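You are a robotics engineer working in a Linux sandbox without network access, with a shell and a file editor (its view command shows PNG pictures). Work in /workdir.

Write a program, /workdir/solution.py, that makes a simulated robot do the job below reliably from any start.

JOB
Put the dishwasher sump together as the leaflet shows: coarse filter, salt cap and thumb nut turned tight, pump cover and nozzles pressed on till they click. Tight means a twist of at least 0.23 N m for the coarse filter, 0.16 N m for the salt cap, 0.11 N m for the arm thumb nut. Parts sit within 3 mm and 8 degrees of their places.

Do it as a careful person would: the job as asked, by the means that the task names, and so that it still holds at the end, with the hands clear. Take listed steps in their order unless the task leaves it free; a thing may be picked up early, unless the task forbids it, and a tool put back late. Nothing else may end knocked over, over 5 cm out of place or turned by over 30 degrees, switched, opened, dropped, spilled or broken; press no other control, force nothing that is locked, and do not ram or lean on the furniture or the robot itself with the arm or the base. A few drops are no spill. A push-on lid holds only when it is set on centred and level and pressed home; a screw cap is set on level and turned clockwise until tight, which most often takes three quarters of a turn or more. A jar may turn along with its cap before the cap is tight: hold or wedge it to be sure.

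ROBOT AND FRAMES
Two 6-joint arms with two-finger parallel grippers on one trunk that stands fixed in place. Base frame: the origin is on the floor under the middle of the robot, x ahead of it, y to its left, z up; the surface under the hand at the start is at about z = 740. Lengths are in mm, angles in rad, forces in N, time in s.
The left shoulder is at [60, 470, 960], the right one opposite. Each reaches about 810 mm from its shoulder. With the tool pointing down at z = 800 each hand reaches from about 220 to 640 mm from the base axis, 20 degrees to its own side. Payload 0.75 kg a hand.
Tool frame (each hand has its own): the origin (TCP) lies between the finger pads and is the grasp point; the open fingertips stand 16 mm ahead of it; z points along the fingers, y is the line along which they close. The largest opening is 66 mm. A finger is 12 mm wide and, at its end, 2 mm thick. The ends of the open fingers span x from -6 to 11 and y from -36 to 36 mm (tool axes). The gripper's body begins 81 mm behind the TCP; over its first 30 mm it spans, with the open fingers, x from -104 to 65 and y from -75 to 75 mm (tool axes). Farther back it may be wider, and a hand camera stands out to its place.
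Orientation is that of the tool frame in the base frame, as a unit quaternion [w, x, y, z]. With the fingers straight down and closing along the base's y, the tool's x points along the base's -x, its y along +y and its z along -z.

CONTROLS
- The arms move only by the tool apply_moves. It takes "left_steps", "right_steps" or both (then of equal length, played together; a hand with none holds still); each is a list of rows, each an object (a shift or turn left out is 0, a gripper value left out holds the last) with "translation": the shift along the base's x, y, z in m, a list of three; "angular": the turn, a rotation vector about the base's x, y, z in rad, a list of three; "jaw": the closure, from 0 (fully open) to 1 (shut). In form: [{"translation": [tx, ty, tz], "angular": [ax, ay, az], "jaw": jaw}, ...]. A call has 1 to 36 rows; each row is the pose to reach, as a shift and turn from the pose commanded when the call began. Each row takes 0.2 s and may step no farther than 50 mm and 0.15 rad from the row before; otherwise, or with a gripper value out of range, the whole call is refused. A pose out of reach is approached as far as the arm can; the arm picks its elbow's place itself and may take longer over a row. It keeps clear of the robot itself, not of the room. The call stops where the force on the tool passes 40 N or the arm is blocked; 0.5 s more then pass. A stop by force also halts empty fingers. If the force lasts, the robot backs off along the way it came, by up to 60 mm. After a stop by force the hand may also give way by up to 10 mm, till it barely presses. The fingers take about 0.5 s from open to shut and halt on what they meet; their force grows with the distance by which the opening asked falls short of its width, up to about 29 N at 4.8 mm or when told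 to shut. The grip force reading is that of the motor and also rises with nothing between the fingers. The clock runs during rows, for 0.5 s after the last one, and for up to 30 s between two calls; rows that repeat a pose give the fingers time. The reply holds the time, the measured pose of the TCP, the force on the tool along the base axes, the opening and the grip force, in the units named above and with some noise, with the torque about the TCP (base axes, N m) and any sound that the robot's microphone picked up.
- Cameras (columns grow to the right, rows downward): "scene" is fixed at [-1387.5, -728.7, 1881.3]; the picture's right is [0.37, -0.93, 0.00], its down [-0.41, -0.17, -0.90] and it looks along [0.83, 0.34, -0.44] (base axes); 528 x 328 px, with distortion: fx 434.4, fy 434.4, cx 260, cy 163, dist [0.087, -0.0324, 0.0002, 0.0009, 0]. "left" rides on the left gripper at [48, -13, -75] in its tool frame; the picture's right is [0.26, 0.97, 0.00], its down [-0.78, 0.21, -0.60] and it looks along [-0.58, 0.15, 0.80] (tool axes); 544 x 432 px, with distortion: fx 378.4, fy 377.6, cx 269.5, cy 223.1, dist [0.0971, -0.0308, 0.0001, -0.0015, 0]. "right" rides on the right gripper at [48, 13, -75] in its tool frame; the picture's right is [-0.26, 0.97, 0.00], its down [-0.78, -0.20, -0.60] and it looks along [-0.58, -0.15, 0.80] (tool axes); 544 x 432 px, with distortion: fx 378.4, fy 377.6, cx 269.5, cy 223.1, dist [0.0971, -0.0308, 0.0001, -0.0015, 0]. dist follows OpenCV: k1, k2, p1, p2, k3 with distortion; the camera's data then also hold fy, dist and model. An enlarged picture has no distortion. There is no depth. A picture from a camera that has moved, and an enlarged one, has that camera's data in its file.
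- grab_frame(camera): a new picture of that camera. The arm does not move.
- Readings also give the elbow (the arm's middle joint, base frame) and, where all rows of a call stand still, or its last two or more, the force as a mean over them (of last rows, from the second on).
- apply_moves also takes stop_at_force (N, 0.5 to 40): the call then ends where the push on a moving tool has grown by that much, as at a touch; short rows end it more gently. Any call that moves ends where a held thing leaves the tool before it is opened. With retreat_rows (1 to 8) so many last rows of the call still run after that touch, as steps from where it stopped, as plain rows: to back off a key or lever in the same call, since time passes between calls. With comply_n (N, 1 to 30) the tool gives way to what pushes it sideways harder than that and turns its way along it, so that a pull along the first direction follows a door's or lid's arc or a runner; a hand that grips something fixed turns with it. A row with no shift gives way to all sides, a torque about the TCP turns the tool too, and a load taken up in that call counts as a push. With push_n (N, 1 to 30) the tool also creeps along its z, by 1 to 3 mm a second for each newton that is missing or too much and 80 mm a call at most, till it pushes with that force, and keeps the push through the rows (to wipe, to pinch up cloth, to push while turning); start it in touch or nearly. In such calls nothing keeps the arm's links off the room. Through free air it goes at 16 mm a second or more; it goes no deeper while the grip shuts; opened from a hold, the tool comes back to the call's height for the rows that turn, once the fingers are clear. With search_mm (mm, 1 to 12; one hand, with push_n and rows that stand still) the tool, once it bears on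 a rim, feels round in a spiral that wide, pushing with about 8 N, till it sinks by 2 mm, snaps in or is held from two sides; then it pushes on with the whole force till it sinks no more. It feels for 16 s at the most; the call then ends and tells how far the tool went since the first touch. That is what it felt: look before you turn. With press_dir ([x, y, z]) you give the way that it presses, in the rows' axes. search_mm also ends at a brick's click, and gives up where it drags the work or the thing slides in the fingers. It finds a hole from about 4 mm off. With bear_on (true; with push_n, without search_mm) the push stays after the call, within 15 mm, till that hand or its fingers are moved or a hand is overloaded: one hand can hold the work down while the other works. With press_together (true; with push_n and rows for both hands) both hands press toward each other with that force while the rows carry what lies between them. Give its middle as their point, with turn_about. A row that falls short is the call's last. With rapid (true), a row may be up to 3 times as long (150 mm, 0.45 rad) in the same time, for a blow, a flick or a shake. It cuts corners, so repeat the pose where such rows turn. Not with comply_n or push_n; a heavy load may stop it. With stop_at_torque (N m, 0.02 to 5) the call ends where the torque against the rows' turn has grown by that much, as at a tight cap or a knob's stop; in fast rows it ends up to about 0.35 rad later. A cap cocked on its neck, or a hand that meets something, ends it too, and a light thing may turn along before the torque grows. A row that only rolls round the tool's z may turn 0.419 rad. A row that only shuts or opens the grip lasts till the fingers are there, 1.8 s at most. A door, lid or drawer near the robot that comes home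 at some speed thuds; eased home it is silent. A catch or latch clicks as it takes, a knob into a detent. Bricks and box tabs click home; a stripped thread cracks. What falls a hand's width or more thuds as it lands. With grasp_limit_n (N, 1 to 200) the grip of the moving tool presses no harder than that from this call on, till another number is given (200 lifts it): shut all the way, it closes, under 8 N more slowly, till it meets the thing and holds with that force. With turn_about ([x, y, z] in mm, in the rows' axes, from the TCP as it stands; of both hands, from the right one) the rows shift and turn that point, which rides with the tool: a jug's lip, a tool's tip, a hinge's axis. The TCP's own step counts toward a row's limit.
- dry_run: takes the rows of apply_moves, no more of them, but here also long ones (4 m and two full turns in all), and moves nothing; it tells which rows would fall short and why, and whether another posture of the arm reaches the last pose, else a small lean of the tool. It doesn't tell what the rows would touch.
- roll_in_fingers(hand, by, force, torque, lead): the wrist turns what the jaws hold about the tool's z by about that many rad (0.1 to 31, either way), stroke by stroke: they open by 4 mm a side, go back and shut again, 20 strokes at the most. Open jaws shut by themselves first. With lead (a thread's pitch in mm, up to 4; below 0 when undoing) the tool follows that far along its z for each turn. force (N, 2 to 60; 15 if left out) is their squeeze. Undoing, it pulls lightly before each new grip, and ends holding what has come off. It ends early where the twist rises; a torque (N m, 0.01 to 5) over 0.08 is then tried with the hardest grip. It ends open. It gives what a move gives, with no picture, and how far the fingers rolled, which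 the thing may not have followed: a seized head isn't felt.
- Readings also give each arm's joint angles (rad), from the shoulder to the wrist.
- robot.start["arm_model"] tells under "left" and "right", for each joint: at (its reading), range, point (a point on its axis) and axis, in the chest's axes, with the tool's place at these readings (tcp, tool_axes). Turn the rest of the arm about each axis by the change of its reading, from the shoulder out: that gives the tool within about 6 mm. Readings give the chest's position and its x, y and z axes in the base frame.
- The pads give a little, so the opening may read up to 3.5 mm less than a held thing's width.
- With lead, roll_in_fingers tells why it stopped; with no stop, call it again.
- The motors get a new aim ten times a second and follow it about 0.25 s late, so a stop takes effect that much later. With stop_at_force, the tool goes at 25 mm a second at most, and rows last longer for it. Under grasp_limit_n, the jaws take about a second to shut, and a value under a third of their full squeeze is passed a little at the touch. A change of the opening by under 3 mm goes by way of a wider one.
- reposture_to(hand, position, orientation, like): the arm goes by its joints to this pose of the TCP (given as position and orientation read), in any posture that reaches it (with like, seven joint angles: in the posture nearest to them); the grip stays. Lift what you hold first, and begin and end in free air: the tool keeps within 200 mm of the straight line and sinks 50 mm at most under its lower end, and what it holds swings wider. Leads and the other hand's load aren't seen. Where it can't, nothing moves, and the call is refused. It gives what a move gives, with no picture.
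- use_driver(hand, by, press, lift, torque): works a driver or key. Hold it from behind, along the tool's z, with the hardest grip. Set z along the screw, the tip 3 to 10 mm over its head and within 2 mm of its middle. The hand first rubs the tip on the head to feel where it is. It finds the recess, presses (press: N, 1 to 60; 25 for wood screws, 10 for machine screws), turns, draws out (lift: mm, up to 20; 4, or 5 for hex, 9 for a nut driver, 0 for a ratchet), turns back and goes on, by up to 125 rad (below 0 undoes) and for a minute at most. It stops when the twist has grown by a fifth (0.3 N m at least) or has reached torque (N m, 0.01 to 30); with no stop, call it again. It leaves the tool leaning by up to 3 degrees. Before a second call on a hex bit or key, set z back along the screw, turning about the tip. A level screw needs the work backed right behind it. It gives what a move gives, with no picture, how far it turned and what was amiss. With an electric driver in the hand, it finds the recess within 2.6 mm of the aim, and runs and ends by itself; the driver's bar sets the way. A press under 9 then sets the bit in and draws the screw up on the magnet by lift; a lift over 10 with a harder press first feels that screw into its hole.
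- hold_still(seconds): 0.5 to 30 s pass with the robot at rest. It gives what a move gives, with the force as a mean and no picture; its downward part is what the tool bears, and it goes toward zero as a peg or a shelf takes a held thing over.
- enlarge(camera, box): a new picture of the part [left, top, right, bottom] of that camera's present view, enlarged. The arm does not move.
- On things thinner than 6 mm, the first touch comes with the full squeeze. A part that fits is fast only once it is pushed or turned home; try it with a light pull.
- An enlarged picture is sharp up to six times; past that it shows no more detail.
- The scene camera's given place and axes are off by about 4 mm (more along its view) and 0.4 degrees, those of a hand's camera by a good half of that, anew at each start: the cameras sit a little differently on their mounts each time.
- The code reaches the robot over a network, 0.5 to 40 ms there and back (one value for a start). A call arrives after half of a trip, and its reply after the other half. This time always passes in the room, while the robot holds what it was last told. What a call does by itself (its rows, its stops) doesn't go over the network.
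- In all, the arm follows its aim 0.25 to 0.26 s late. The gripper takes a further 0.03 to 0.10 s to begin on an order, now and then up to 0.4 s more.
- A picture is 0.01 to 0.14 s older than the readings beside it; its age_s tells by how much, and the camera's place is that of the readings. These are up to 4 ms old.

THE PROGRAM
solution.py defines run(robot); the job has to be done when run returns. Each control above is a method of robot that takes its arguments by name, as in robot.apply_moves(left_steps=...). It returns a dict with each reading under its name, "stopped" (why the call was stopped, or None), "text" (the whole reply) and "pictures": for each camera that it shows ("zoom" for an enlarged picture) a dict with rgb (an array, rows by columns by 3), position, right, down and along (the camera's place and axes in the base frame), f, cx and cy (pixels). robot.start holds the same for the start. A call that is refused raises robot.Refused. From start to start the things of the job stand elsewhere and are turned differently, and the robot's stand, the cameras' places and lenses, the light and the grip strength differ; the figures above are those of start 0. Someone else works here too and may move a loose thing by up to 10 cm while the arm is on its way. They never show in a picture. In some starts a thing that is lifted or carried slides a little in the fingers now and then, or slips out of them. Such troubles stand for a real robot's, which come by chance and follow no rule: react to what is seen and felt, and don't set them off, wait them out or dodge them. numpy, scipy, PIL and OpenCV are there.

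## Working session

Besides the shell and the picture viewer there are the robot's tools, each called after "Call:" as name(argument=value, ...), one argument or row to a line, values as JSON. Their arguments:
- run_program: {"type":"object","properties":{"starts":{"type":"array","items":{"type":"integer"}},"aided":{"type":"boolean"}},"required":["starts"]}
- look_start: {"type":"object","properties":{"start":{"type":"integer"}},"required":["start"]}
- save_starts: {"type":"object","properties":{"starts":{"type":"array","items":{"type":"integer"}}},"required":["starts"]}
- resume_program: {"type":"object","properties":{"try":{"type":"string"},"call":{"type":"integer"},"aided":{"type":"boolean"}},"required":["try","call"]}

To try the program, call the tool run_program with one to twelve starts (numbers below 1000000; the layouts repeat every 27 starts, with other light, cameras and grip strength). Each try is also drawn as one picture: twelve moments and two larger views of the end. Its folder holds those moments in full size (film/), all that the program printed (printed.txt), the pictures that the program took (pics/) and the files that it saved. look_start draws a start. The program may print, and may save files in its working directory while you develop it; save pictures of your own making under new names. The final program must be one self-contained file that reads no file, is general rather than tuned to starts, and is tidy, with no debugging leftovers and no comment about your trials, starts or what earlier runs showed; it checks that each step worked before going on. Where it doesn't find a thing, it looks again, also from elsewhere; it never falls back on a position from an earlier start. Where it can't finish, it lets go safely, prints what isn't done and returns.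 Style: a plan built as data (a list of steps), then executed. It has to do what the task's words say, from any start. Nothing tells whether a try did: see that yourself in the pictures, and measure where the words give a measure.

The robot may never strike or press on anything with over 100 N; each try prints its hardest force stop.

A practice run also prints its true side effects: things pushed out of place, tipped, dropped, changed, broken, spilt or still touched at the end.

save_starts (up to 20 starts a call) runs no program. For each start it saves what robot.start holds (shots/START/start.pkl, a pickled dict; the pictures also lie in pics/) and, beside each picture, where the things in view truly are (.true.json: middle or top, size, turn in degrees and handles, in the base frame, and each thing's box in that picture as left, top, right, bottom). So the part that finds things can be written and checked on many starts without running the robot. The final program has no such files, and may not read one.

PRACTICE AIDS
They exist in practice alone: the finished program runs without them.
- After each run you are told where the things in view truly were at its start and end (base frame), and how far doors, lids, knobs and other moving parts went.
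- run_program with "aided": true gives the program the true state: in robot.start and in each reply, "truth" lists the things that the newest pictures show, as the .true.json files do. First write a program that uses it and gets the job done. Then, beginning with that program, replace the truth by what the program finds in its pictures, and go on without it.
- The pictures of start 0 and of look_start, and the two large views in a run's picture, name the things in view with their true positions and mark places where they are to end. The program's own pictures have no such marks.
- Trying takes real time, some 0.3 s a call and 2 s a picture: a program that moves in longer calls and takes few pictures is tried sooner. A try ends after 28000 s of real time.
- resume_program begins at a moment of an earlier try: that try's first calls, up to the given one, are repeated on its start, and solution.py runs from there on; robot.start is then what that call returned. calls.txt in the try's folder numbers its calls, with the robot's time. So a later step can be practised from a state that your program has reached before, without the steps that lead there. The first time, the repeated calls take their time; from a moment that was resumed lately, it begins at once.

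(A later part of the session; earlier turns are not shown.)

```bash
cd /workdir && cat src/f_hand.py && sed -n 1,60p src/j_route.py
```

```text
# ---------------------------------------------------------------- one hand: moving it past the joints' friction

DOWN = np.diag([-1.0, 1.0, -1.0])
FULL_OPENING = 66.0
ROLL = np.array([0, 0, 0, 0, 0, 1.0])
STILL, SINKING = np.zeros(6, int), np.array([0, 1, 0, 0, 0, 0])       # the ways that the joints go


def between_poses(start, end, share):
    axes = turn(share * turn_of(end[:3, :3] @ start[:3, :3].T)) @ start[:3, :3]
    return pose(start[:3, 3] + share * (end[:3, 3] - start[:3, 3]), axes)


class Hand:
    """Poses given to and by a hand are true ones; joints are as the motors read them."""

    STIFFNESS = np.array([135, 265, 227, 75, 70, 8.0]) * 1000       # N mm for a radian
    WIGGLE = 0.026

    def __init__(self, robot, world, side):
        self.robot, self.world, self.side = robot, world, side
        self.arm = Arm(side, robot.start)
        self.errors = np.zeros(6)
        self.slots = world.admit(self, np.radians([1.2, 1.0, 1.0, 2.5, 2.0, 2.8]))
        model = robot.start["arm_model"][side]
        tool = pose(np.add(model["tcp"], robot.start["chest position"]),
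                    Rotation.from_matrix(np.transpose(model["tool_axes"])).as_matrix())
        self.whole = Picture(robot.start["pictures"][side])
        self.mount = inverse(tool) @ self.whole.read
        self.camera = Thing(world, "camera", self, self.mount, [1.6, 1.6, 2.5, 0.004, 0.004, 0.004])
        self.trims, self.opening, self.clicked = np.zeros(3), FULL_OPENING, False
        self.held, self.clasp, self.shunned = None, 0.0, []
        self.note(robot.start)
        self.aim = self.joints
        self.reset()

    def locate(self):
        tool, slopes = self.pose(), np.zeros((6, len(self.world.doubt)))
        slopes[:, self.slots] = np.kron(np.eye(2), tool[:3, :3].T) @ self.arm.slopes(self.joints + self.errors)
        return tool, slopes

    def pose(self):
        return self.arm.tool(self.joints + self.errors)

    def correct(self, change):
        self.errors = self.errors + change

    def solve(self, tool):
        return self.arm.solve(tool) - self.errors

    def reaches(self, tool):
        return self.arm.allows(self.solve(tool))

    def note(self, reply):
        self.reply, self.joints = reply, self.arm.reading(reply)
        self.width = reply[self.side + "_width"]
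        self.force = np.array(reply[self.side + "_wrist_force"])
        self.torque = np.array(reply[self.side + "_ft_torque"])

    def reset(self):
        """Give the arm an absolute aim where it stands, so that its commanded pose is known."""
        self.aim = self.joints + self.lag(self.joints, STILL)
        tool = self.arm.tool(self.aim)
        orientation = np.roll(Rotation.from_matrix(tool[:3, :3]).as_quat(), 1)
        try:
            self.note(self.robot.reposture_to(hand=self.side, position=tool[:3, 3].tolist(),
                                              orientation=orientation.tolist()))
        except self.robot.Refused:
            self.aim = self.joints

    def lag(self, joints, ways):
        """How far the aim has to lead each joint that goes up (1), down (-1) or stays (0)."""
        lever = np.linalg.norm(self.arm.frames(joints)[5][:2, 3] - self.arm.shoulder[:2]) / 1000
        middle = np.array([0, -0.1 - 2.65 * lever, -0.39, 0, 0, 0])
        half = np.array([0.14, 0.26 + 1.67 * lever, 0.39, 0.04, 0.1, 0])
        return np.radians(middle + ways * half) + self.trims[ways[1]] * np.eye(6)[1]

    def play(self, aims, openings=None, **options):
        """Send these joint aims as rows, with more rows where they lie far apart. Tell why it stopped, if it did."""
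        rows, last = [], self.aim
        for aim, opening in zip(aims, [self.opening] * len(aims) if openings is None else openings):
            steps = np.array([self.arm.slopes(joints) @ (aim - last) for joints in np.linspace(last, aim, 4)])
            count = int((np.linalg.norm(steps.reshape(4, 2, 3), axis=2) / (42, 0.115)).max()) + 1
            rows += [(last + (aim - last) * (k + 1) / count, opening) for k in range(count)]
            last = aim
        while rows:
            start, steps = self.arm.tool(self.aim), []
            while rows and len(steps) < 36 and (not steps or np.linalg.norm(steps[-1]["angular"]) < 2.2):
                self.aim, self.opening = rows.pop(0)
                tool = self.arm.tool(self.aim)
                steps.append({"translation": ((tool[:3, 3] - start[:3, 3]) / 1000).tolist(),
                              "angular": turn_of(tool[:3, :3] @ start[:3, :3].T).tolist(),
                              "jaw": float(np.clip(1 - self.opening / FULL_OPENING, 0, 1))})
            try:
                self.note(self.robot.apply_moves(**{self.side + "_steps": steps}, **options))
            except self.robot.Refused as refusal:
                self.reset()
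                return str(refusal)
            self.clicked |= "heard: snap" in self.reply["text"]
            stopped = self.reply["stopped"] or "out of reach" in self.reply["text"] and "out of reach"
            if stopped:
                self.reset()
                return stopped
        return None

    def lead(self, path, push=0.0, least=7e-4, ways=STILL):
        """The aims that take the joints along a path, with a push downward (N), and the ways they last go."""
        aims, mark = [], self.joints
        for joints in path:
            moved = abs(joints - mark) > least
            ways, mark = np.where(moved, np.sign(joints - mark), ways).astype(int), np.where(moved, joints, mark)
            if not aims:
                aims.append(self.joints + self.lag(self.joints, ways) + self.pushing(self.joints, push))
            aims.append(joints + self.lag(joints, ways) + self.pushing(joints, push))
        return aims, ways

    def pushing(self, joints, force):
        """How far the aim has to lead the joints for that push downward (N)."""
        return -force * self.arm.slopes(joints)[2] / self.STIFFNESS

    def wiggled(self, aims):
        """The robot lets its joints' aims stray until the tool's turn is half a degree off; a roll clears that."""
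        aims = [*aims, aims[-1]]
        return [aim + self.WIGGLE * ROLL * ((len(aims) - k + 1) % 2) for k, aim in enumerate(aims)]

    def follow(self, path, rest=1):
        """Go along a path of joints in free air, and learn from the miss in height how large the friction is."""
        aims, ways = self.lead(path)
        aims = self.wiggled(aims)
        stopped = self.play(aims + aims[-1:] * rest)
        if rest and not stopped:
            rise = self.arm.slopes(self.joints)[2]
            self.trims[ways[1]] += 0.3 * np.clip(rise @ (path[-1] - self.joints), -3, 3) / rise[1]
        return stopped

    def line(self, tool, step, start=None):
        start = self.pose() if start is None else start
        count = int(math.dist(start[:3, 3], tool[:3, 3]) / step) + 1
        return [self.solve(between_poses(start, tool, (k + 1) / count)) for k in range(count)]

    def glide(self, tool, step=12.0, rest=1):
        return self.follow(self.line(tool, step), rest)

    def steer(self, path, push=0.0, rest=1, **options):
        """Go along a path with the aim leading the joints as it does now, and a further push downward (N)."""
        lead = self.aim - self.joints
        aims = self.wiggled([joints + lead + self.pushing(joints, push) for joints in path])
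        return self.play(aims + aims[-1:] * rest, **options)

    def centred(self, joints, tool, point):
        """These joints, with the light wrist turned so that a point of the tool is over its place in a pose."""
        frame, slopes = self.arm.tool(joints + self.errors), self.arm.slopes(joints + self.errors)[:, 3:]
        shifts = slopes[:2] + np.cross(slopes[3:].T, frame[:3, :3] @ point).T[:2]
        wanted = np.r_[(carry(tool, point) - carry(frame, point))[:2], 20 * turn_of(tool[:3, :3] @ frame[:3, :3].T)]
        return joints + np.r_[0, 0, 0, np.linalg.lstsq(np.vstack([shifts, 20 * slopes[3:]]), wanted, rcond=None)[0]]

    def lower(self, tool, point, tolerance, tries):
        """Come down to a pose from just above, with a point of the tool kept over its place."""
        slack = (self.joints + self.lag(self.joints, SINKING) - self.aim)[1]
        if slack > 0.006:
            self.play([self.aim + (slack - 0.002) * SINKING] * 2)
        due = carry(self.pose(), point)[2]
        for _ in range(tries):
            miss = carry(tool, point) - carry(self.pose(), point)
            trace("lower", miss=miss)
            drop = min(0.0, max(miss[2], 0.6 * miss[2] - 1.5))
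            joints = self.solve(shifted(self.pose(), drop * UP))
            arrived = miss[2] > -1 and np.linalg.norm(miss[:2]) < tolerance
            blocked = carry(self.pose(), point)[2] > due + 15
            if arrived or blocked or not np.isfinite(joints).all():
                return
            joints, due = self.centred(joints, tool, point), due + drop
            if self.steer([(self.joints + joints) / 2, joints][int(drop > -5):]):
                return

    def enter(self, tool, point, rim, level):
        """Creep down by the shoulder alone, the wrist keeping a point over its place, past a rim to a level.
        Tell whether it got there."""
        due = carry(self.pose(), point)[2]
        while True:
            height = carry(self.pose(), point)[2]
            trace("enter", over=height - level, behind=height - due, force=self.force, miss=(carry(tool, point) - carry(self.pose(), point))[:2])
            if height <= level or height - due > (7 if height < rim + 2.5 else 14) or self.clicked:
                return height <= level or self.clicked
            step = -2.5 * SINKING / self.arm.slopes(self.joints)[2, 1]
            due -= 2.5
            if self.steer([self.centred(self.joints + step / 2, tool, point) + step / 2]):
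                return False

    def plunge(self, tool, point, level):
        """Come down at one go by the shoulder alone, the wrist keeping a point over its place, toward a level."""
        if not self.steer([self.centred(self.joints, tool, point)]):
            step = (level - carry(self.pose(), point)[2]) * SINKING / self.arm.slopes(self.joints)[2, 1]
            self.steer([self.centred(self.joints + 0.8 * step, tool, point) + 0.2 * step])

    def sink(self, point, floor, patience):
        """Go straight down till a point of the tool is as low as the floor, or trails its aim by the patience (mm)."""
        first, lead, asked = self.pose(), self.aim - self.joints, 0.0
        while True:
            height = carry(self.pose(), point)[2]
            behind = asked - (carry(first, point)[2] - height)
            trace("sink", over=height - floor, behind=behind, force=self.force, aside=(carry(self.pose(), point) - carry(first, point))[:2])
            if height <= floor or behind > patience or self.clicked:
                return
            asked += np.clip(height - floor - behind, 3.5, 14)
            aim = self.solve(shifted(first, -asked * UP)) + lead
            if not np.isfinite(aim).all() or self.play(self.wiggled([aim]) + [aim]):
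                return

    def relax(self):
        """Stop pushing."""
        self.play([self.joints + self.lag(self.joints, STILL)] * 2)

    def hold(self, thing):
        """Count a thing as held from now on."""
        if thing.parent is not self:
            thing.hand_to(self)
        self.held, self.clasp, self.clicked = thing, self.width, False

    @property
    def robbed(self):
        """Whether what it held is gone from between the fingers."""
        return self.held is not None and self.width < self.clasp - 4

    def grip(self, opening, rows=3, **options):
        self.play([self.aim] * rows, [opening] * rows, **options)

    def look(self, box=None):
        """A new picture from this hand, whole or enlarged; it also tells where the joints are just now."""
        if box is None:
            picture = self.whole = Picture(self.robot.grab_frame(camera=self.side)["pictures"][self.side])
        else:
            picture = Picture(self.robot.enlarge(camera=self.side, box=box)["pictures"]["zoom"])
        self.joints = self.arm.solve(picture.read @ inverse(self.mount))
        return picture

# ---------------------------------------------------------------- choosing hand and grip

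EASY, HARD, HOPELESS = -16.0, -28.0, -100.0       # merits
LARGE = 60.0                                      # the radius from which a part's turn matters on the table
TILTS = tuple(np.radians(np.arange(0, 58, 3)))
ALL_ROUND = tuple(np.radians(np.arange(-180, 180, 10)))


@dataclass(frozen=True)
class Grip:
    """Where the fingers take a part."""

    size: tuple                 # of what they hold: its diameter, or its length and thickness
    tips: float                 # height of the fingertips over the part's foot
    highest: float = 0.0        # the same, where the part is only fetched
    at: tuple = (0, 0)
    ways: tuple = ALL_ROUND     # the directions in the part toward which the tool may lean
    period: float = 1e-9        # the turn after which the part fits again
    others: tuple = ()          # further grips, by which it may be fetched
    cost: float = 0.0
    tilts: tuple = TILTS

    def tool(self, way, tilt):
        """The tool's pose in the part when it leans that way by that much."""
        tip = 3.4 + 3 * min(tilt / 0.45, 1)
        axes = turn(UP * way) @ turn((0, -tilt, 0)) @ DOWN
        return pose((*self.at, self.tips + (8.4 - tip) * math.sin(tilt)), axes) @ pose((-tip, 0, -15.65))

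    def width(self, way):
        return self.size[0] if len(self.size) == 1 else abs(heading(way)[1::-1]) @ self.size

    def opening(self, way):
        return min(FULL_OPENING, round(self.width(way)) + 12)

    def spares(self, frame):
        """The grips that serve where a part at this pose is only fetched."""
        if lying(frame):
            return (replace(self, tilts=(1.2, 1.55, 1.9)),)
        return self.others + (replace(self, tips=self.highest, cost=2),) * (self.highest > 0)


@dataclass(frozen=True)
class Leg:
    """One carry: who takes the part and how, and where it is set down on its way to its seat."""

    merit: float
    hand: Hand
    grip: Grip
    tilt: float
    way: float
    yaw: float                  # of the part on its first spot, or else on its seat
    spots: tuple = ()

    def tool(self, thing):
        return thing.pose() @ self.grip.tool(self.way, self.tilt)


MERIT = attrgetter("merit")
```

```bash
cd /workdir; grep -l "round the seal" runs/*/printed.txt; echo ---; for f in runs/0[34]*/printed.txt; do n=$(grep -c "^.*shut.*seal" $f); if [ "$n" -gt 1 ]; then echo "$f $n"; fi; done; echo ---; grep -h "entered.*seal" runs/041*/printed.txt runs/040*/printed.txt runs/039*/printed.txt | cut -c1-220 | head -60
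```

```text
runs/041_start340/printed.txt
runs/044_start515/printed.txt
---
---
```

```bash
cd /workdir && ls runs/041_start340; grep -n "seal" runs/041_start340/printed.txt | cut -c1-260 | head -40; head -c 600 runs/041_start340/printed.txt; ls dev; cat mk.sh; cat dev/replay.py
```

```text
calls.txt
film
film.png
log.pkl
pics
printed.txt
shots.bin
solution.py
state_116.pkl
state_1192.pkl
state_1219.pkl
state_1265.pkl
state_1293.pkl
state_182.pkl
state_214.pkl
state_303.pkl
state_331.pkl
state_362.pkl
state_714.pkl
state_744.pkl
state_827.pkl
state_859.pkl
trace.txt
2:calls 1412 min 69 cpu 393 MB 270 troubles ['the fingers did not get down round the seal', 'the orange nozzle is not where it was', 'the orange nozzle has tipped in the fingers']
The sump is put together.
calls 1412 min 69 cpu 393 MB 270 troubles ['the fingers did not get down round the seal', 'the orange nozzle is not where it was', 'the orange nozzle has tipped in the fingers']
a1.py
a2.py
a3.py
a4.py
a5.py
a6.py
b1.py
b2.py
ba0.pkl
ba0.py
c1.py
c2.py
c3.py
c4.py
cal0.pkl
cal0.py
cal1.pkl
cal1.py
cal2.py
cal3.pkl
clean.py
clean_v1.py
clean_v2.py
d1.py
d2.py
d3.py
dbg.py
drops.py
dry.py
dry2.py
e1.py
e2.py
e3.py
e4.py
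e5.py
ed.py
ends.py
fing0.py
fing1.py
fing2.py
fk0.py
fl.py
fr0.py
fr1.py
fr2.py
fr3.py
kin.py
layouts.pkl
lib.py
mock.py
mock2.py
mock3.py
moved.py
noz.py
noz2.py
noz3.py
obs.pkl
off.py
p0.py
p1.py
par1.pkl
plot.py
prof.py
pv.py
rec.py
replay.py
resurvey.py
scr.py
show.py
st.py
sump0.pkl
sump0.py
sv
sv_get.py
t.sh
turns.py
v.py
views.py
vv.py
x1.py
x2.py
x3.py
xh.py
y0.py
y1.py
z0.py
z1.py
z2.py
z3.py
z4.py
zd.py
zooms.pkl
zs.py
#!/bin/bash
cd /workdir; cat src/[a-w]_*.py dev/dbg.py "$@" > solution.py; python3 -c "import ast;ast.parse(open('solution.py').read())"
import sys, pickle, importlib.util, numpy as np, cv2
run = '/workdir/runs/' + sys.argv[1]
log = pickle.load(open(run + '/log.pkl', 'rb')); f = open(run + '/shots.bin', 'rb')
def flat(x):
    if isinstance(x, dict): return [v for k in sorted(x) for v in flat(x[k])]
    if isinstance(x, (list, tuple)): return [v for y in x for v in flat(y)]
    return [] if isinstance(x, str) else [float(x)]
class Robot:
    class Refused(Exception): pass
    start, n, worst = log[0][2], 0, 0
    def __getattr__(s, name):
        def call(**kw):
            s.n += 1; nm, k0, out = log[s.n]; a, b = flat(kw), flat(k0)
            if nm != name or len(a) != len(b): print('DIFF at', s.n, nm, name); sys.exit()
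            if a: s.worst = max(s.worst, np.abs(np.subtract(a, b)).max())
            out = dict(out); out.pop('truth', None); out['pictures'] = {c: dict(p) for c, p in out['pictures'].items()}
            for p in out['pictures'].values():
                f.seek(p['at'][0]); p['rgb'] = cv2.imdecode(np.frombuffer(f.read(p['at'][1]), np.uint8), -1)
            return out
        return call
spec = importlib.util.spec_from_file_location('solution', '/workdir/solution.py'); m = importlib.util.module_from_spec(spec); sys.modules['solution'] = m; spec.loader.exec_module(m)
r = Robot(); r.start.pop('truth', None); m.run(r); print(sys.argv[1], 'calls', r.n, 'of', len(log) - 1, 'largest difference', r.worst)
```

```bash
cd /workdir && awk '/step.*k=0|k 0/{f=1} f{print; n++} n>75{exit}' runs/041_start340/trace.txt | cut -c1-250; echo; grep -n "seal" runs/041_start340/trace.txt | cut -c1-260 | head -40
```

```text
44:[67] candidate thing seal at [506. 106. 749.] up 1.00 share 1.00 count 450 gap 1.09
45:[67] sight left seal True 1.00 450 f 1079 sur 0 [507.92 107.18   9.19  -0.     0.     0.01]
46:[67] sight left seal rest True 0.81 621 f 1079 sur 0 [507.95 107.06   0.14  -0.3   -0.5  -82.82]
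106:[116] KEEP seal
107:[116] route seal left merit -19.36 tilt,way,yaw [  3. -30. -20.] [[370.0, 75.0, 0.0]] 
110:[119] sight left seal True 1.00 425 f 631 sur 15 [508.6  108.49   9.18  -0.     0.     0.01]
112:[121] sight left seal True 1.00 414 f 510 sur 1 [508.58 108.56   9.18  -0.    -0.     0.01]
118:[126] shut hand left thing seal width 58.70 expected 61 miss [-0.05 -0.58  1.1 ]
119:[128] sight left seal True 0.98 475 f 549 sur 179 [   2.84    3.09   13.79  -45.48 -171.09    3.22]
120:[128] held thing seal change [ 0.79  3.07 -0.08  1.01  0.56 -0.  ]
122:[130] sight left seal True 1.00 480 f 554 sur 0 [   2.83    3.1    13.83  -45.47 -171.09    3.33]
132:[141] route seal left merit -19.07 tilt,way,yaw [  0. -30. -20.] [[370.0, 75.0, 0.0]] 
134:[143] sight left seal True 1.00 450 f 623 sur 0 [370.03  74.25  -0.    -0.     0.   -19.85]
136:[145] sight left seal True 1.00 445 f 515 sur 0 [370.02  74.3   -0.01  -0.     0.   -19.85]
142:[149] TROUBLE what the fingers did not get down round the seal
143:[149] route seal right merit -19.14 tilt,way,yaw [  15.   80. -140.] [] 
146:[152] sight right seal True 1.00 478 f 633 sur 197 [367.4   70.32  -0.01  -0.     0.   -19.85]
148:[154] sight right seal True 1.00 425 f 505 sur 0 [367.37  70.38  -0.01  -0.     0.   -19.85]
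154:[160] shut hand right thing seal width 59.20 expected 61 miss [-0.69 -0.85 -1.92]
155:[162] sight right seal True 1.00 510 f 550 sur 5 [   5.93    0.01   16.07  108.39 -127.96  -13.79]
156:[162] held thing seal change [ 0.98  0.01  1.23  0.5  -0.16 -0.  ]
159:[165] sight right seal True 0.91 505 f 550 sur 0 [   5.92    0.04   15.88  108.39 -127.9   -13.45]
173:[176] entered thing seal entered True entry 10.50 clicked False off [ 0.24  1.57  0.79  0.4   0.68 -0.51]
176:[182] seated thing seal free 0.98 off [ 0.35  1.23 -0.22  1.07 -0.33  0.  ] home 0.96 felt True
178:[182] truth sump seal [600.0, -177.0, 788.0] [786.0, 790.0] -135.00 0
```

```bash
cd /workdir && for f in runs/04[01]*/trace.txt runs/039*/trace.txt runs/038*/trace.txt; do echo "== $f"; grep -E "(entered|shut|held|seated|TROUBLE).*seal" $f | cut -c1-200; done 2>/dev/null | head -150
```

```text
== runs/040_start1/trace.txt
[694] shut hand left thing seal width 59.50 expected 61 miss [ 0.96 -0.27  1.77]
[696] held thing seal change [ 0.59  0.05  0.1  -0.48 -0.73 -0.  ]
[700] TROUBLE what the seal is not where it was
[727] shut hand left thing seal width 59.30 expected 61 miss [ 0.79 -0.22  0.69]
[729] held thing seal change [ 1.16 -0.   -0.34 -0.05  0.08  0.  ]
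== runs/040_start12/trace.txt
[222] shut hand left thing seal width 59.40 expected 61 miss [0.32 0.37 0.72]
[224] held thing seal change [-0.09  0.06  0.27 -0.24 -0.04 -0.  ]
[228] TROUBLE what the seal is not where it was
[256] shut hand left thing seal width 58.80 expected 61 miss [ 0.21 -0.09  1.5 ]
[258] held thing seal change [-0.06  0.02 -0.27 -0.03  0.12 -0.  ]
== runs/040_start18/trace.txt
== runs/040_start324/trace.txt
[124] shut hand left thing seal width 59.30 expected 61 miss [ 0.43  0.28 -0.7 ]
[126] held thing seal change [ 0.55  0.05  0.11 -0.42 -0.3   0.  ]
[141] entered thing seal entered True entry 10.50 clicked False off [ 0.79 -0.66  1.26 -0.06  0.69 -0.81]
[147] seated thing seal free 1.00 off [ 0.46 -0.55 -0.34 -0.34 -0.43 -0.  ] home 1.00 felt True
== runs/040_start327/trace.txt
[104] shut hand left thing seal width 58.90 expected 61 miss [0.27 0.27 0.24]
[106] held thing seal change [ 0.81  0.02  0.44 -0.21 -0.31 -0.  ]
[119] entered thing seal entered True entry 10.50 clicked False off [ 1.   -0.46  0.97  0.07  0.14 -0.11]
[125] seated thing seal free 1.00 off [ 0.81 -0.38 -0.16  0.14 -0.12  0.  ] home 1.00 felt True
== runs/040_start329/trace.txt
[111] shut hand left thing seal width 58.50 expected 61 miss [0.62 0.73 1.14]
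[113] held thing seal change [-0.31  0.03  0.18 -0.54 -0.66  0.  ]
[125] entered thing seal entered True entry 10.50 clicked False off [ 1.21 -0.57  1.45  0.16 -0.38 -0.37]
[131] seated thing seal free 1.00 off [ 0.45 -0.18 -0.31 -0.04  0.16  0.  ] home 1.00 felt True
== runs/040_start334/trace.txt
[122] shut hand right thing seal width 59.60 expected 61 miss [ 0.05 -0.07  3.02]
[124] held thing seal change [-0.55 -0.12  1.52 -0.02 -0.01 -0.  ]
[138] entered thing seal entered True entry 10.50 clicked False off [ 1.14  0.42  6.91  0.58 -0.04 -0.12]
[155] entered thing seal entered True entry 10.50 clicked False off [ 0.85  0.46  6.66  0.31  0.2  -0.35]
[169] entered thing seal entered False entry 10.50 clicked False off [-0.4  -0.86  7.52  0.23 -1.09 -0.16]
[186] entered thing seal entered True entry 10.50 clicked False off [ 1.64  0.98  6.69  0.36 -0.66  0.27]
[192] seated thing seal free 0.90 off [ 0.32 -0.04  5.45 -9.26  6.78  0.55] home 0.50 felt False
[195] seated thing seal free 0.87 off [ 0.45 -0.09  5.53 -9.4   6.97  0.57] home 0.46 felt False
[195] TROUBLE what the seal does not sit right
[204] shut hand right thing seal width 59.20 expected 61 miss [-0.67 -0.16  1.81]
[206] held thing seal change [-4.18  1.93  2.09 -0.18 14.27 -0.  ]
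[222] entered thing seal entered True entry 10.50 clicked False off [ 0.82  0.85  4.58  0.7  -0.02 -0.8 ]
[228] seated thing seal free 0.98 off [ 0.73  0.63 -0.22 -0.07  0.24  0.  ] home 0.98 felt False
== runs/040_start337/trace.txt
[110] shut hand left thing seal width 59.50 expected 61 miss [-0.96  0.74 -1.08]
[112] held thing seal change [-1.11  0.04 -0.03 -0.11  0.18  0.  ]
[124] entered thing seal entered True entry 10.50 clicked False off [ 0.57 -0.27  0.02 -0.07  0.34 -0.21]
[130] seated thing seal free 0.97 off [ 0.56 -0.58 -0.09 -0.   -0.34 -0.  ] home 0.97 felt True
== runs/040_start341/trace.txt
[107] shut hand left thing seal width 59.40 expected 61 miss [-0.01 -0.31  0.96]
[109] held thing seal change [0.3  0.17 1.05 0.68 0.7  0.  ]
[121] entered thing seal entered True entry 10.50 clicked False off [ 0.78 -0.31  3.99  0.06  0.35 -0.34]
[127] seated thing seal free 1.00 off [ 0.66 -0.58 -0.07  0.14 -0.52  0.  ] home 1.00 felt False
== runs/040_start344/trace.txt
[138] shut hand left thing seal width 58.40 expected 61 miss [ 0.45 -0.38 -0.53]
[140] held thing seal change [ 0.21 -0.02  0.26  0.14  0.37  0.  ]
[154] entered thing seal entered True entry 10.50 clicked False off [ 0.31  0.44  0.37 -0.96 -0.11 -0.07]
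[160] seated thing seal free 1.00 off [ 0.09  0.47 -0.07 -0.29 -0.21 -0.  ] home 1.00 felt True
== runs/040_start4/trace.txt
[730] shut hand left thing seal width 58.50 expected 61 miss [ 0.03  0.26 -0.54]
[732] held thing seal change [-0.11  0.06  0.17 -0.53 -0.43 -0.  ]
[736] TROUBLE what the seal is not where it was
[763] shut hand left thing seal width 58.50 expected 61 miss [0.51 0.85 0.23]
[765] held thing seal change [-0.57  0.11  0.4  -0.77 -1.01 -0.  ]
== runs/040_start8/trace.txt
[486] shut hand left thing seal width 59.20 expected 61 miss [-0.07  0.29 -0.81]
[488] held thing seal change [-0.01 -0.03 -0.03 -0.32 -0.31  0.  ]
[492] TROUBLE what the seal is not where it was
[519] shut hand left thing seal width 58.60 expected 61 miss [-0.49  0.05  0.2 ]
[521] held thing seal change [-1.32  0.02  0.01  0.26  0.71  0.  ]
[543] shut hand right thing seal width 58.40 expected 61 miss [ 0.17 -1.26 -1.29]
[545] held thing seal change [ 0.55 -0.14  0.76 -0.43  0.05  0.  ]
== runs/041_start325/trace.txt
[103] shut hand left thing seal width 59.20 expected 61 miss [-0.61  0.14 -0.57]
[105] held thing seal change [-0.26 -0.01 -0.02  0.04  0.16  0.  ]
[119] entered thing seal entered True entry 10.50 clicked False off [ 0.69 -0.24  0.11  0.35  0.34 -0.14]
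[125] seated thing seal free 0.91 off [ 0.49 -0.22 -0.03 -0.34 -0.58 -0.  ] home 0.91 felt True
== runs/041_start328/trace.txt
[111] shut hand left thing seal width 58.40 expected 61 miss [-0.29 -0.4   0.21]
[113] held thing seal change [ 0.58  0.07  0.17 -0.4  -0.21 -0.  ]
[125] entered thing seal entered True entry 10.50 clicked False off [ 1.05 -0.53  1.1   0.15 -0.23 -0.27]
[131] seated thing seal free 1.00 off [ 0.44 -0.31 -0.52 -0.42 -0.32 -0.  ] home 1.00 felt True
== runs/041_start330/trace.txt
[101] shut hand left thing seal width 58.50 expected 61 miss [-0.84  0.21  0.13]
[103] held thing seal change [ 0.46  2.75  0.5   1.97  1.58 -0.  ]
[117] entered thing seal entered True entry 10.50 clicked False off [ 1.03  0.14  6.17  1.14 -0.6   0.14]
[132] entered thing seal entered False entry 10.50 clicked False off [ 0.68 -0.11  7.12  0.06  0.31 -0.25]
[147] entered thing seal entered False entry 10.50 clicked False off [ 0.32 -0.42  7.19 -0.51  0.34  1.73]
[158] entered thing seal entered True entry 10.50 clicked False off [ 0.96 -0.12  6.44  0.84 -0.75 -2.29]
[164] seated thing seal free 1.00 off [ 0.59 -0.36 -0.38 -0.29 -0.59 -0.  ] home 1.00 felt False
== runs/041_start332/trace.txt
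[127] shut hand left thing seal width 59.20 expected 61 miss [-0.59 -0.63  0.87]
[129] held thing seal change [0.35 0.06 0.92 0.66 1.76 0.  ]
[143] entered thing seal entered True entry 10.50 clicked False off [ 0.99 -0.57  3.67  0.76 -0.06  0.22]
[149] seated thing seal free 0.85 off [ 0.45 -0.12 -0.28 -0.3  -0.95 -0.  ] home 0.86 felt False
== runs/041_start333/trace.txt
[105] shut hand left thing seal width 58.50 expected 61 miss [ 0.4  -0.08  0.02]
[107] held thing seal change [-0.1  -0.06  0.57 -0.21 -0.38 -0.  ]
[119] entered thing seal entered True entry 10.50 clicked False off [ 0.59 -0.12  1.88  0.1   0.34 -0.4 ]
[125] seated thing seal free 1.00 off [ 0.54 -0.24 -0.81 -0.13 -0.67 -0.  ] home 1.00 felt True
== runs/041_start335/trace.txt
[109] shut hand left thing seal width 59.20 expected 61 miss [-0.71 -0.24  0.23]
[111] held thing seal change [-0.55  0.07  0.37  0.84  0.76 -0.  ]
[123] entered thing seal entered True entry 10.50 clicked False off [ 0.87 -0.3   2.93  0.43  0.45 -0.47]
[129] seated thing seal free 0.97 off [ 0.12  0.11 -0.01  0.25 -0.47  0.  ] home 0.97 felt False
== runs/041_start336/trace.txt
[145] shut hand left thing seal width 59.50 expected 61 miss [-0.31 -0.75 -0.49]
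[147] held thing seal change [-1.12 -0.01  0.01  0.06  0.21 -0.  ]
[160] entered thing seal entered True entry 10.50 clicked False off [ 0.52 -0.02 -0.06  0.32  0.32  0.13]
[166] seated thing seal free 0.91 off [ 0.36 -0.46 -0.67 -0.1  -0.43 -0.  ] home 0.91 felt True
== runs/041_start338/trace.txt
[107] shut hand left thing seal width 59.10 expected 61 miss [0.69 0.14 1.23]
[109] held thing seal change [ 0.74 -0.01  1.28 -1.06 -0.85 -0.  ]
[122] entered thing seal entered True entry 10.50 clicked False off [ 1.25 -0.51  4.68 -0.18  0.17 -0.12]
[128] seated thing seal free 1.00 off [ 0.71 -0.44 -0.05 -0.19  0.29  0.  ] home 0.99 felt False
== runs/041_start340/trace.txt
[126] shut hand left thing seal width 58.70 expected 61 miss [-0.05 -0.58  1.1 ]
[128] held thing seal change [ 0.79  3.07 -0.08  1.01  0.56 -0.  ]
[149] TROUBLE what the fingers did not get down round the seal
[160] shut hand right thing seal width 59.20 expected 61 miss [-0.69 -0.85 -1.92]
[162] held thing seal change [ 0.98  0.01  1.23  0.5  -0.16 -0.  ]
[176] entered thing seal entered True entry 10.50 clicked False off [ 0.24  1.57  0.79  0.4   0.68 -0.51]
[182] seated thing seal free 0.98 off [ 0.35  1.23 -0.22  1.07 -0.33  0.  ] home 0.96 felt True
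== runs/041_start342/trace.txt
[116] shut hand left thing seal width 58.80 expected 61 miss [-0.74  0.37 -0.28]
[118] held thing seal change [ 0.15  0.01  0.46  0.39  0.22 -0.  ]
[137] shut hand right thing seal width 59.50 expected 61 miss [-0.23  0.16 -0.89]
[139] held thing seal change [ 1.55  0.01  3.02  2.65 -0.1  -0.  ]
[150] entered thing seal entered True entry 10.50 clicked False off [ 0.24  1.04  3.47 -0.39  1.04 -0.6 ]
[156] seated thing seal free 1.00 off [ 0.11  0.67 -0.71  0.54 -0.28  0.  ] home 1.00 felt False
== runs/041_start347/trace.txt
[108] shut hand left thing seal width 59.30 expected 61 miss [-1.5   1.01 -0.84]
[110] held thing seal change [ 0.05  0.09  0.35  0.01 -0.08 -0.  ]
[124] entered thing seal entered True entry 10.50 clicked False off [ 1.11 -0.55  0.15 -0.13  0.05 -0.09]
[130] seated thing seal free 1.00 off [ 0.71 -0.44 -0.29  0.03 -0.2   0.  ] home 1.00 felt True
== runs/041_start371/trace.txt
[144] shut hand left thing seal width 58.80 expected 61 miss [-0.83  0.17  1.77]
[146] held thing seal change [ 0.39 -0.13  0.4   0.04  0.31 -0.  ]
[158] entered thing seal entered True entry 10.50 clicked False off [ 0.44  0.78  4.68  0.1   0.19 -0.82]
[164] seated thing seal free 0.90 off [-0.04  0.35 -0.02 -0.45 -0.23 -0.  ] home 0.90 felt False
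== runs/039_start299/trace.txt
[107] shut hand left thing seal width 59.20 expected 61 miss [-0.62  0.64  0.35]
[109] held thing seal change [-0.13 -0.   -0.23  0.01  0.01 -0.  ]
[121] entered thing seal entered True entry 10.50 clicked False off [ 0.76 -0.52  1.24  0.08  0.59 -0.31]
[127] seated thing seal free 0.96 off [ 0.91 -0.93 -0.28 -0.66 -0.8  -0.  ] home 0.96 felt True
== runs/039_start304/trace.txt
[105] shut hand left thing seal width 58.80 expected 61 miss [-0.23  0.71 -0.55]
[107] held thing seal change [-0.51  0.03 -0.11 -0.44 -0.03  0.  ]
[120] entered thing seal entered True entry 10.50 clicked False off [ 0.85 -0.65  0.72 -0.15  0.36 -0.69]
[126] seated thing seal free 1.00 off [ 0.36 -0.07 -0.15 -0.18 -0.29 -0.  ] home 1.00 felt True
== runs/039_start312/trace.txt
```

```bash
cd /workdir && sed -n 130,160p runs/041_start340/trace.txt | cut -c1-200; echo; grep -n -B12 "shut hand right thing seal" runs/041_start342/trace.txt | cut -c1-200; echo; grep -n -B14 "543. shut hand right thing seal" runs/040_start8/trace.txt | cut -c1-200; echo; grep -h "TROUBLE" runs/04[01]*/trace.txt runs/039*/trace.txt | sed 's/^\[[0-9]*\] //' | sort | uniq -c | sort -rn; cat dev/dbg.py
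```

```text
[137] enter over 4.38 behind 12.05 force [-1.7 -0.8 15.9] miss [-0.41  0.72]
[138] enter over 4.45 behind 14.62 force [-5.9  5.8 15.9] miss [-0.42  0.74]
[141] route seal left merit -19.07 tilt,way,yaw [  0. -30. -20.] [[370.0, 75.0, 0.0]] 
[142] travel left 785.31 miss [ 0.8  -0.2  -0.51]
[143] sight left seal True 1.00 450 f 623 sur 0 [370.03  74.25  -0.    -0.     0.   -19.85]
[144] travel left 767.96 miss [ 0.52  0.05 -0.12]
[145] sight left seal True 1.00 445 f 515 sur 0 [370.02  74.3   -0.01  -0.     0.   -19.85]
[145] lower miss [ -0.32  -0.2  -13.68]
[146] lower miss [-0.51  2.03 -5.59]
[147] lower miss [-0.64  1.85 -5.67]
[148] lower miss [-0.95  2.12 -5.56]
[149] lower miss [-0.8   1.89 -5.52]
[149] TROUBLE what the fingers did not get down round the seal
[149] route seal right merit -19.14 tilt,way,yaw [  15.   80. -140.] [] 
[150] travel left 774.41 miss [ 0.65 -0.42  1.08]
[151] travel right 790.66 miss [-0.22 -1.34  0.38]
[152] sight right seal True 1.00 478 f 633 sur 197 [367.4   70.32  -0.01  -0.     0.   -19.85]
[153] travel right 769.54 miss [-0.41 -0.97 -0.48]
[154] sight right seal True 1.00 425 f 505 sur 0 [367.37  70.38  -0.01  -0.     0.   -19.85]
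[154] lower miss [  0.28   1.01 -13.49]
[155] lower miss [-0.   -0.89 -4.23]
[156] lower miss [-0.52 -0.24 -2.06]
[157] lower miss [-0.51 -0.58 -2.09]
[158] lower miss [-0.57 -0.81 -1.89]
[160] shut hand right thing seal width 59.20 expected 61 miss [-0.69 -0.85 -1.92]
[162] sight right seal True 1.00 510 f 550 sur 5 [   5.93    0.01   16.07  108.39 -127.96  -13.79]
[162] held thing seal change [ 0.98  0.01  1.23  0.5  -0.16 -0.  ]
[163] travel right 888.14 miss [-0.36 -0.54 -1.22]
[164] sight right sump True 0.75 411 f 378 sur 6 [ 590.7  -114.37    0.01    0.02   -0.     87.77]
[165] sight right seal True 0.91 505 f 550 sur 0 [   5.92    0.04   15.88  108.39 -127.9   -13.45]
[165] lower miss [  0.53   0.44 -12.06]

119-[124] enter over 0.17 behind 1.08 force [-2.2  3.7  2.4] miss [-0.59  0.06]
120-[125] enter over 0.01 behind 3.42 force [0.2 1.1 7.5] miss [-0.52  0.1 ]
121-[126] enter over -0.02 behind 5.89 force [-0.3  0.5  7.6] miss [-0.55  0.17]
122-[129] route seal right merit -9.71 tilt,way,yaw [   6.   80. -120.] [] 
123-[130] travel left 785.92 miss [-1.09 -0.09  0.26]
124-[131] travel right 793.15 miss [1.2 1.  3.4]
125-[132] sight right seal True 1.00 435 f 633 sur 0 [385.63 -76.27  -0.01  -0.    -0.   -29.96]
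126-[133] travel right 769.61 miss [ 0.82 -0.18  1.  ]
127-[134] sight right seal True 1.00 414 f 519 sur 1 [385.56 -76.21  -0.01  -0.    -0.   -29.96]
128-[134] lower miss [ -0.81   0.31 -15.43]
129-[135] lower miss [-1.08 -0.72 -4.67]
130-[136] lower miss [-0.23  0.16 -0.89]
131:[137] shut hand right thing seal width 59.50 expected 61 miss [-0.23  0.16 -0.89]

519-[527] enter over 0.36 behind 3.52 force [-2.7  4.8  9.1] miss [0.06 0.35]
520-[528] enter over 0.38 behind 6.04 force [-6.   6.6  9.6] miss [-0.28  0.79]
521-[529] enter over 0.40 behind 8.56 force [-6.   7.1 12.4] miss [-0.85  1.26]
522-[532] route seal right merit -3.22 tilt,way,yaw [ 24.  90. -60.] [] 
523-[533] travel left 781.38 miss [0.25 0.65 1.24]
524-[534] travel right 789.69 miss [-1.15 -0.15 -1.05]
525-[535] sight right seal True 0.99 439 f 629 sur 0 [387.05 105.95  -0.01  -0.    -0.   -30.32]
526-[536] travel right 771.19 miss [-0.49 -1.25 -2.27]
527-[537] sight right seal True 0.99 445 f 516 sur 1 [387.18 106.05  -0.02  -0.    -0.   -30.31]
528-[537] lower miss [  0.44   1.67 -12.05]
529-[538] lower miss [-0.12  0.61 -3.02]
530-[539] lower miss [-0.31 -2.58 -2.85]
531-[540] lower miss [-0.22 -1.75 -1.32]
532-[541] lower miss [ 0.03 -1.37 -1.34]
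533:[543] shut hand right thing seal width 58.40 expected 61 miss [ 0.17 -1.26 -1.29]

     20 TROUBLE what no hand can bring the flat screen to its place
     11 TROUBLE what the spray arm is not where it was
     11 TROUBLE what the orange nozzle is not where it was
     10 TROUBLE what the flat screen is not where it was
      9 TROUBLE what the blue nozzle is not where it was
      9 TROUBLE what no hand can bring the spray arm to its place
      7 TROUBLE what the salt cap is not where it was
      7 TROUBLE what the pump cover is not where it was
      7 TROUBLE what the coarse filter is not where it was
      6 TROUBLE what the fine filter is not where it was
      5 TROUBLE what the thumb nut is not where it was
      5 TROUBLE what the impeller is not where it was
      4 TROUBLE what the seal is not where it was
      4 TROUBLE what the bearing ring is not where it was
      3 TROUBLE what no hand can bring the coarse filter to its place
      2 TROUBLE what the right hand doesn't reach
      1 TROUBLE what the seal does not sit right
      1 TROUBLE what the orange nozzle is not to be found
      1 TROUBLE what the orange nozzle has tipped in the fingers
      1 TROUBLE what the left hand doesn't reach
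      1 TROUBLE what the left arm was stopped: out of reach
      1 TROUBLE what the flat screen is not to be found
      1 TROUBLE what the fingers did not get down round the seal
      1 TROUBLE what the fingers did not get down round the flat screen
      1 TROUBLE what the fingers did not get down round the coarse filter

import pickle, time as _time
_T0 = _time.time(); _PICS = []
def _draw(pic, things, scale=1.5):
    im = cv2.resize(pic.raw[:, :, ::-1], None, fx=scale, fy=scale, interpolation=cv2.INTER_CUBIC)
    for k, (sh, fr) in enumerate(things):
        o = Outline(pic, sh, fr, [t for j, t in enumerate(things) if j != k], spacing=4)
        if len(o.points):
            for u in (o.pixels() + .5) * scale - .5: cv2.circle(im, tuple(np.round(u * 8).astype(int)), 5, (0, 0, 255) if k else (255, 0, 255), -1, cv2.LINE_AA, 3)
    return im
_LOG = []
def say(*a):
    line = ' '.join(np.array2string(x, precision=2, suppress_small=True, max_line_width=300) if isinstance(x, np.ndarray) else f'{x:.2f}' if isinstance(x, float) else str(x) for x in a)
    _LOG.append(f'[{len(_REC.log) - 1}] ' + line)
def deg(t): return np.asarray(t) * [1, 1, 1, 57.3, 57.3, 57.3]
def trace(tag, **k):
    if tag == 'sight':
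        fit, hand, thing = k['fit'], k['hand'], k['thing']
        say('sight', hand.side, thing.name, k['seen'], fit.share, fit.count, 'f', int(k['picture'].focal[0]), 'sur', int(k['surprise']), deg(twist_of(thing.frame)))
        _REC.log[-1][2].setdefault('fits', []).append((thing.name, fit.frame, inverse(hand.camera.frame), hand.width))
    elif tag == 'truth':
        for t in _REC.log[-1][2].get('truth', []):
            if TRUE_NAMES.get(t['name'], t['name']) in (k['thing'].name, 'sump', 'spray arm'): say('truth', t['name'], t['centre'], t['foot_top_z'], t['yaw'], t['tilt'])
    elif 'leg' in k: l = k['leg']; say(tag, k['thing'].name, l.hand.side, 'merit', l.merit, 'tilt,way,yaw', np.degrees([l.tilt, l.way, l.yaw]), [np.r_[s[:2, 3], np.degrees(yaw_of(s))].round().tolist() for s in l.spots], 'spare' * (l.grip.cost > 0))
    elif tag == 'step': keep((k['job'], k['k']), PLAN[k['k']].part)
    elif tag == 'view': v = k['view']; _REC.log[-1][2]['survey'] = (v.hand.side, v.joints, v.width)
    elif tag == 'obstacles': say(tag, [(*np.round(m).astype(int).tolist(), int(r), int(h)) for m, r, h in k['found']])
    elif tag == 'fingers': say('fingers', k['hand'].side, k['fit'].share)
    elif tag == 'travel': say('travel', k['hand'].side, k['level'], 'miss', k['hand'].pose()[:3, 3] - k['tool'][:3, 3])
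    else: say(tag, *[y for n, x in k.items() for y in (n, x.side if isinstance(x, Hand) else x.name if isinstance(x, Thing) else x)])
class Recorder:
    def __init__(s, robot):
        global _REC
        s._r, s.start, s.Refused, s.log = robot, robot.start, robot.Refused, [('start', {}, robot.start)]; _REC = s
    def __getattr__(s, name):
        if name.startswith('__'): raise AttributeError(name)
        def call(**kw):
            if len(s.log) > 1900 or _time.time() - _T0 > 5400: raise SystemError('LIMIT')
            out = getattr(s._r, name)(**kw); kept = dict(out); kept['pictures'] = {}
            for cam, p in out.get('pictures', {}).items():
                q = kept['pictures'][cam] = dict(p); data = cv2.imencode('.png', np.asarray(q.pop('rgb')))[1].tobytes()
                with open('shots.bin', 'ab') as f: q['at'] = (f.tell(), len(data)); f.write(data)
            s.log.append((name, kw, kept))
            if 'left_width' in out:
                for line in out['text'].split('\n'):
                    if not line.startswith(('time', 'left_', 'right_', 'left joints', 'right joints', 'chest', 'head pan', 'stops so', 'stopped in', 'heard: snap')): say('TEXT', line)
            if out.get('stopped'): say('STOPPED', out['stopped'])
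            return out
        return call
    def save(s):
        pickle.dump(s.log, open('log.pkl', 'wb')); open('trace.txt', 'w').write('\n'.join(_LOG) + '\n')
TRUE_NAMES = {'dishwasher sump': 'sump', 'sump seal': 'seal', 'pump impeller': 'impeller', 'arm thumb nut': 'thumb nut'}
def from_truth(cell, truth):
    for t in truth:
        name = TRUE_NAMES.get(t['name'], t['name']); c = np.array([*t['centre'][:2], t['foot_top_z'][0] - 740])
        if name in SHAPES:
            if not any(x.name == name and ('nozzle' not in name or math.dist(x.frame[:3, 3], c) < 20) for x in cell.eyes.things):
                cell.eyes.things.append(Thing(cell.world, name, cell.eyes.table, pose(c, yaw=math.radians(t['yaw'])), [4, 4, 0.05, 0.001, 0.001, 0.03]))
        else:
            g = np.mgrid[-.5:.5:60j, -.5:.5:60j, :1].reshape(3, -1).T * t['size']; p = carry(pose(c, yaw=math.radians(t['yaw'])), g)
            np.maximum.at(cell.fixed, Room.cells(p), np.float32(t['foot_top_z'][1]))

class _P(pickle.Pickler):
    def persistent_id(s, o):
        if isinstance(o, Recorder): return 'robot'
        if isinstance(o, type) and o.__module__ == Cell.__module__: return o.__name__
class _U(pickle.Unpickler):
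    def persistent_load(s, k): return _REC if k == 'robot' else globals()[k]
def keep(obj, tag=''):
    n = len(_REC.log) - 1; say('KEEP', tag)
    with open(f'state_{n}.pkl', 'wb') as f: _P(f, 2).dump(obj)
def resume(run, n):
    import glob
    init, Lost.__init__ = Lost.__init__, lambda s, t: None
    out = _U(open(glob.glob(f'/workdir/runs/{run}*/state_{n}.pkl')[0], 'rb')).load(); Lost.__init__ = init
    return out
```

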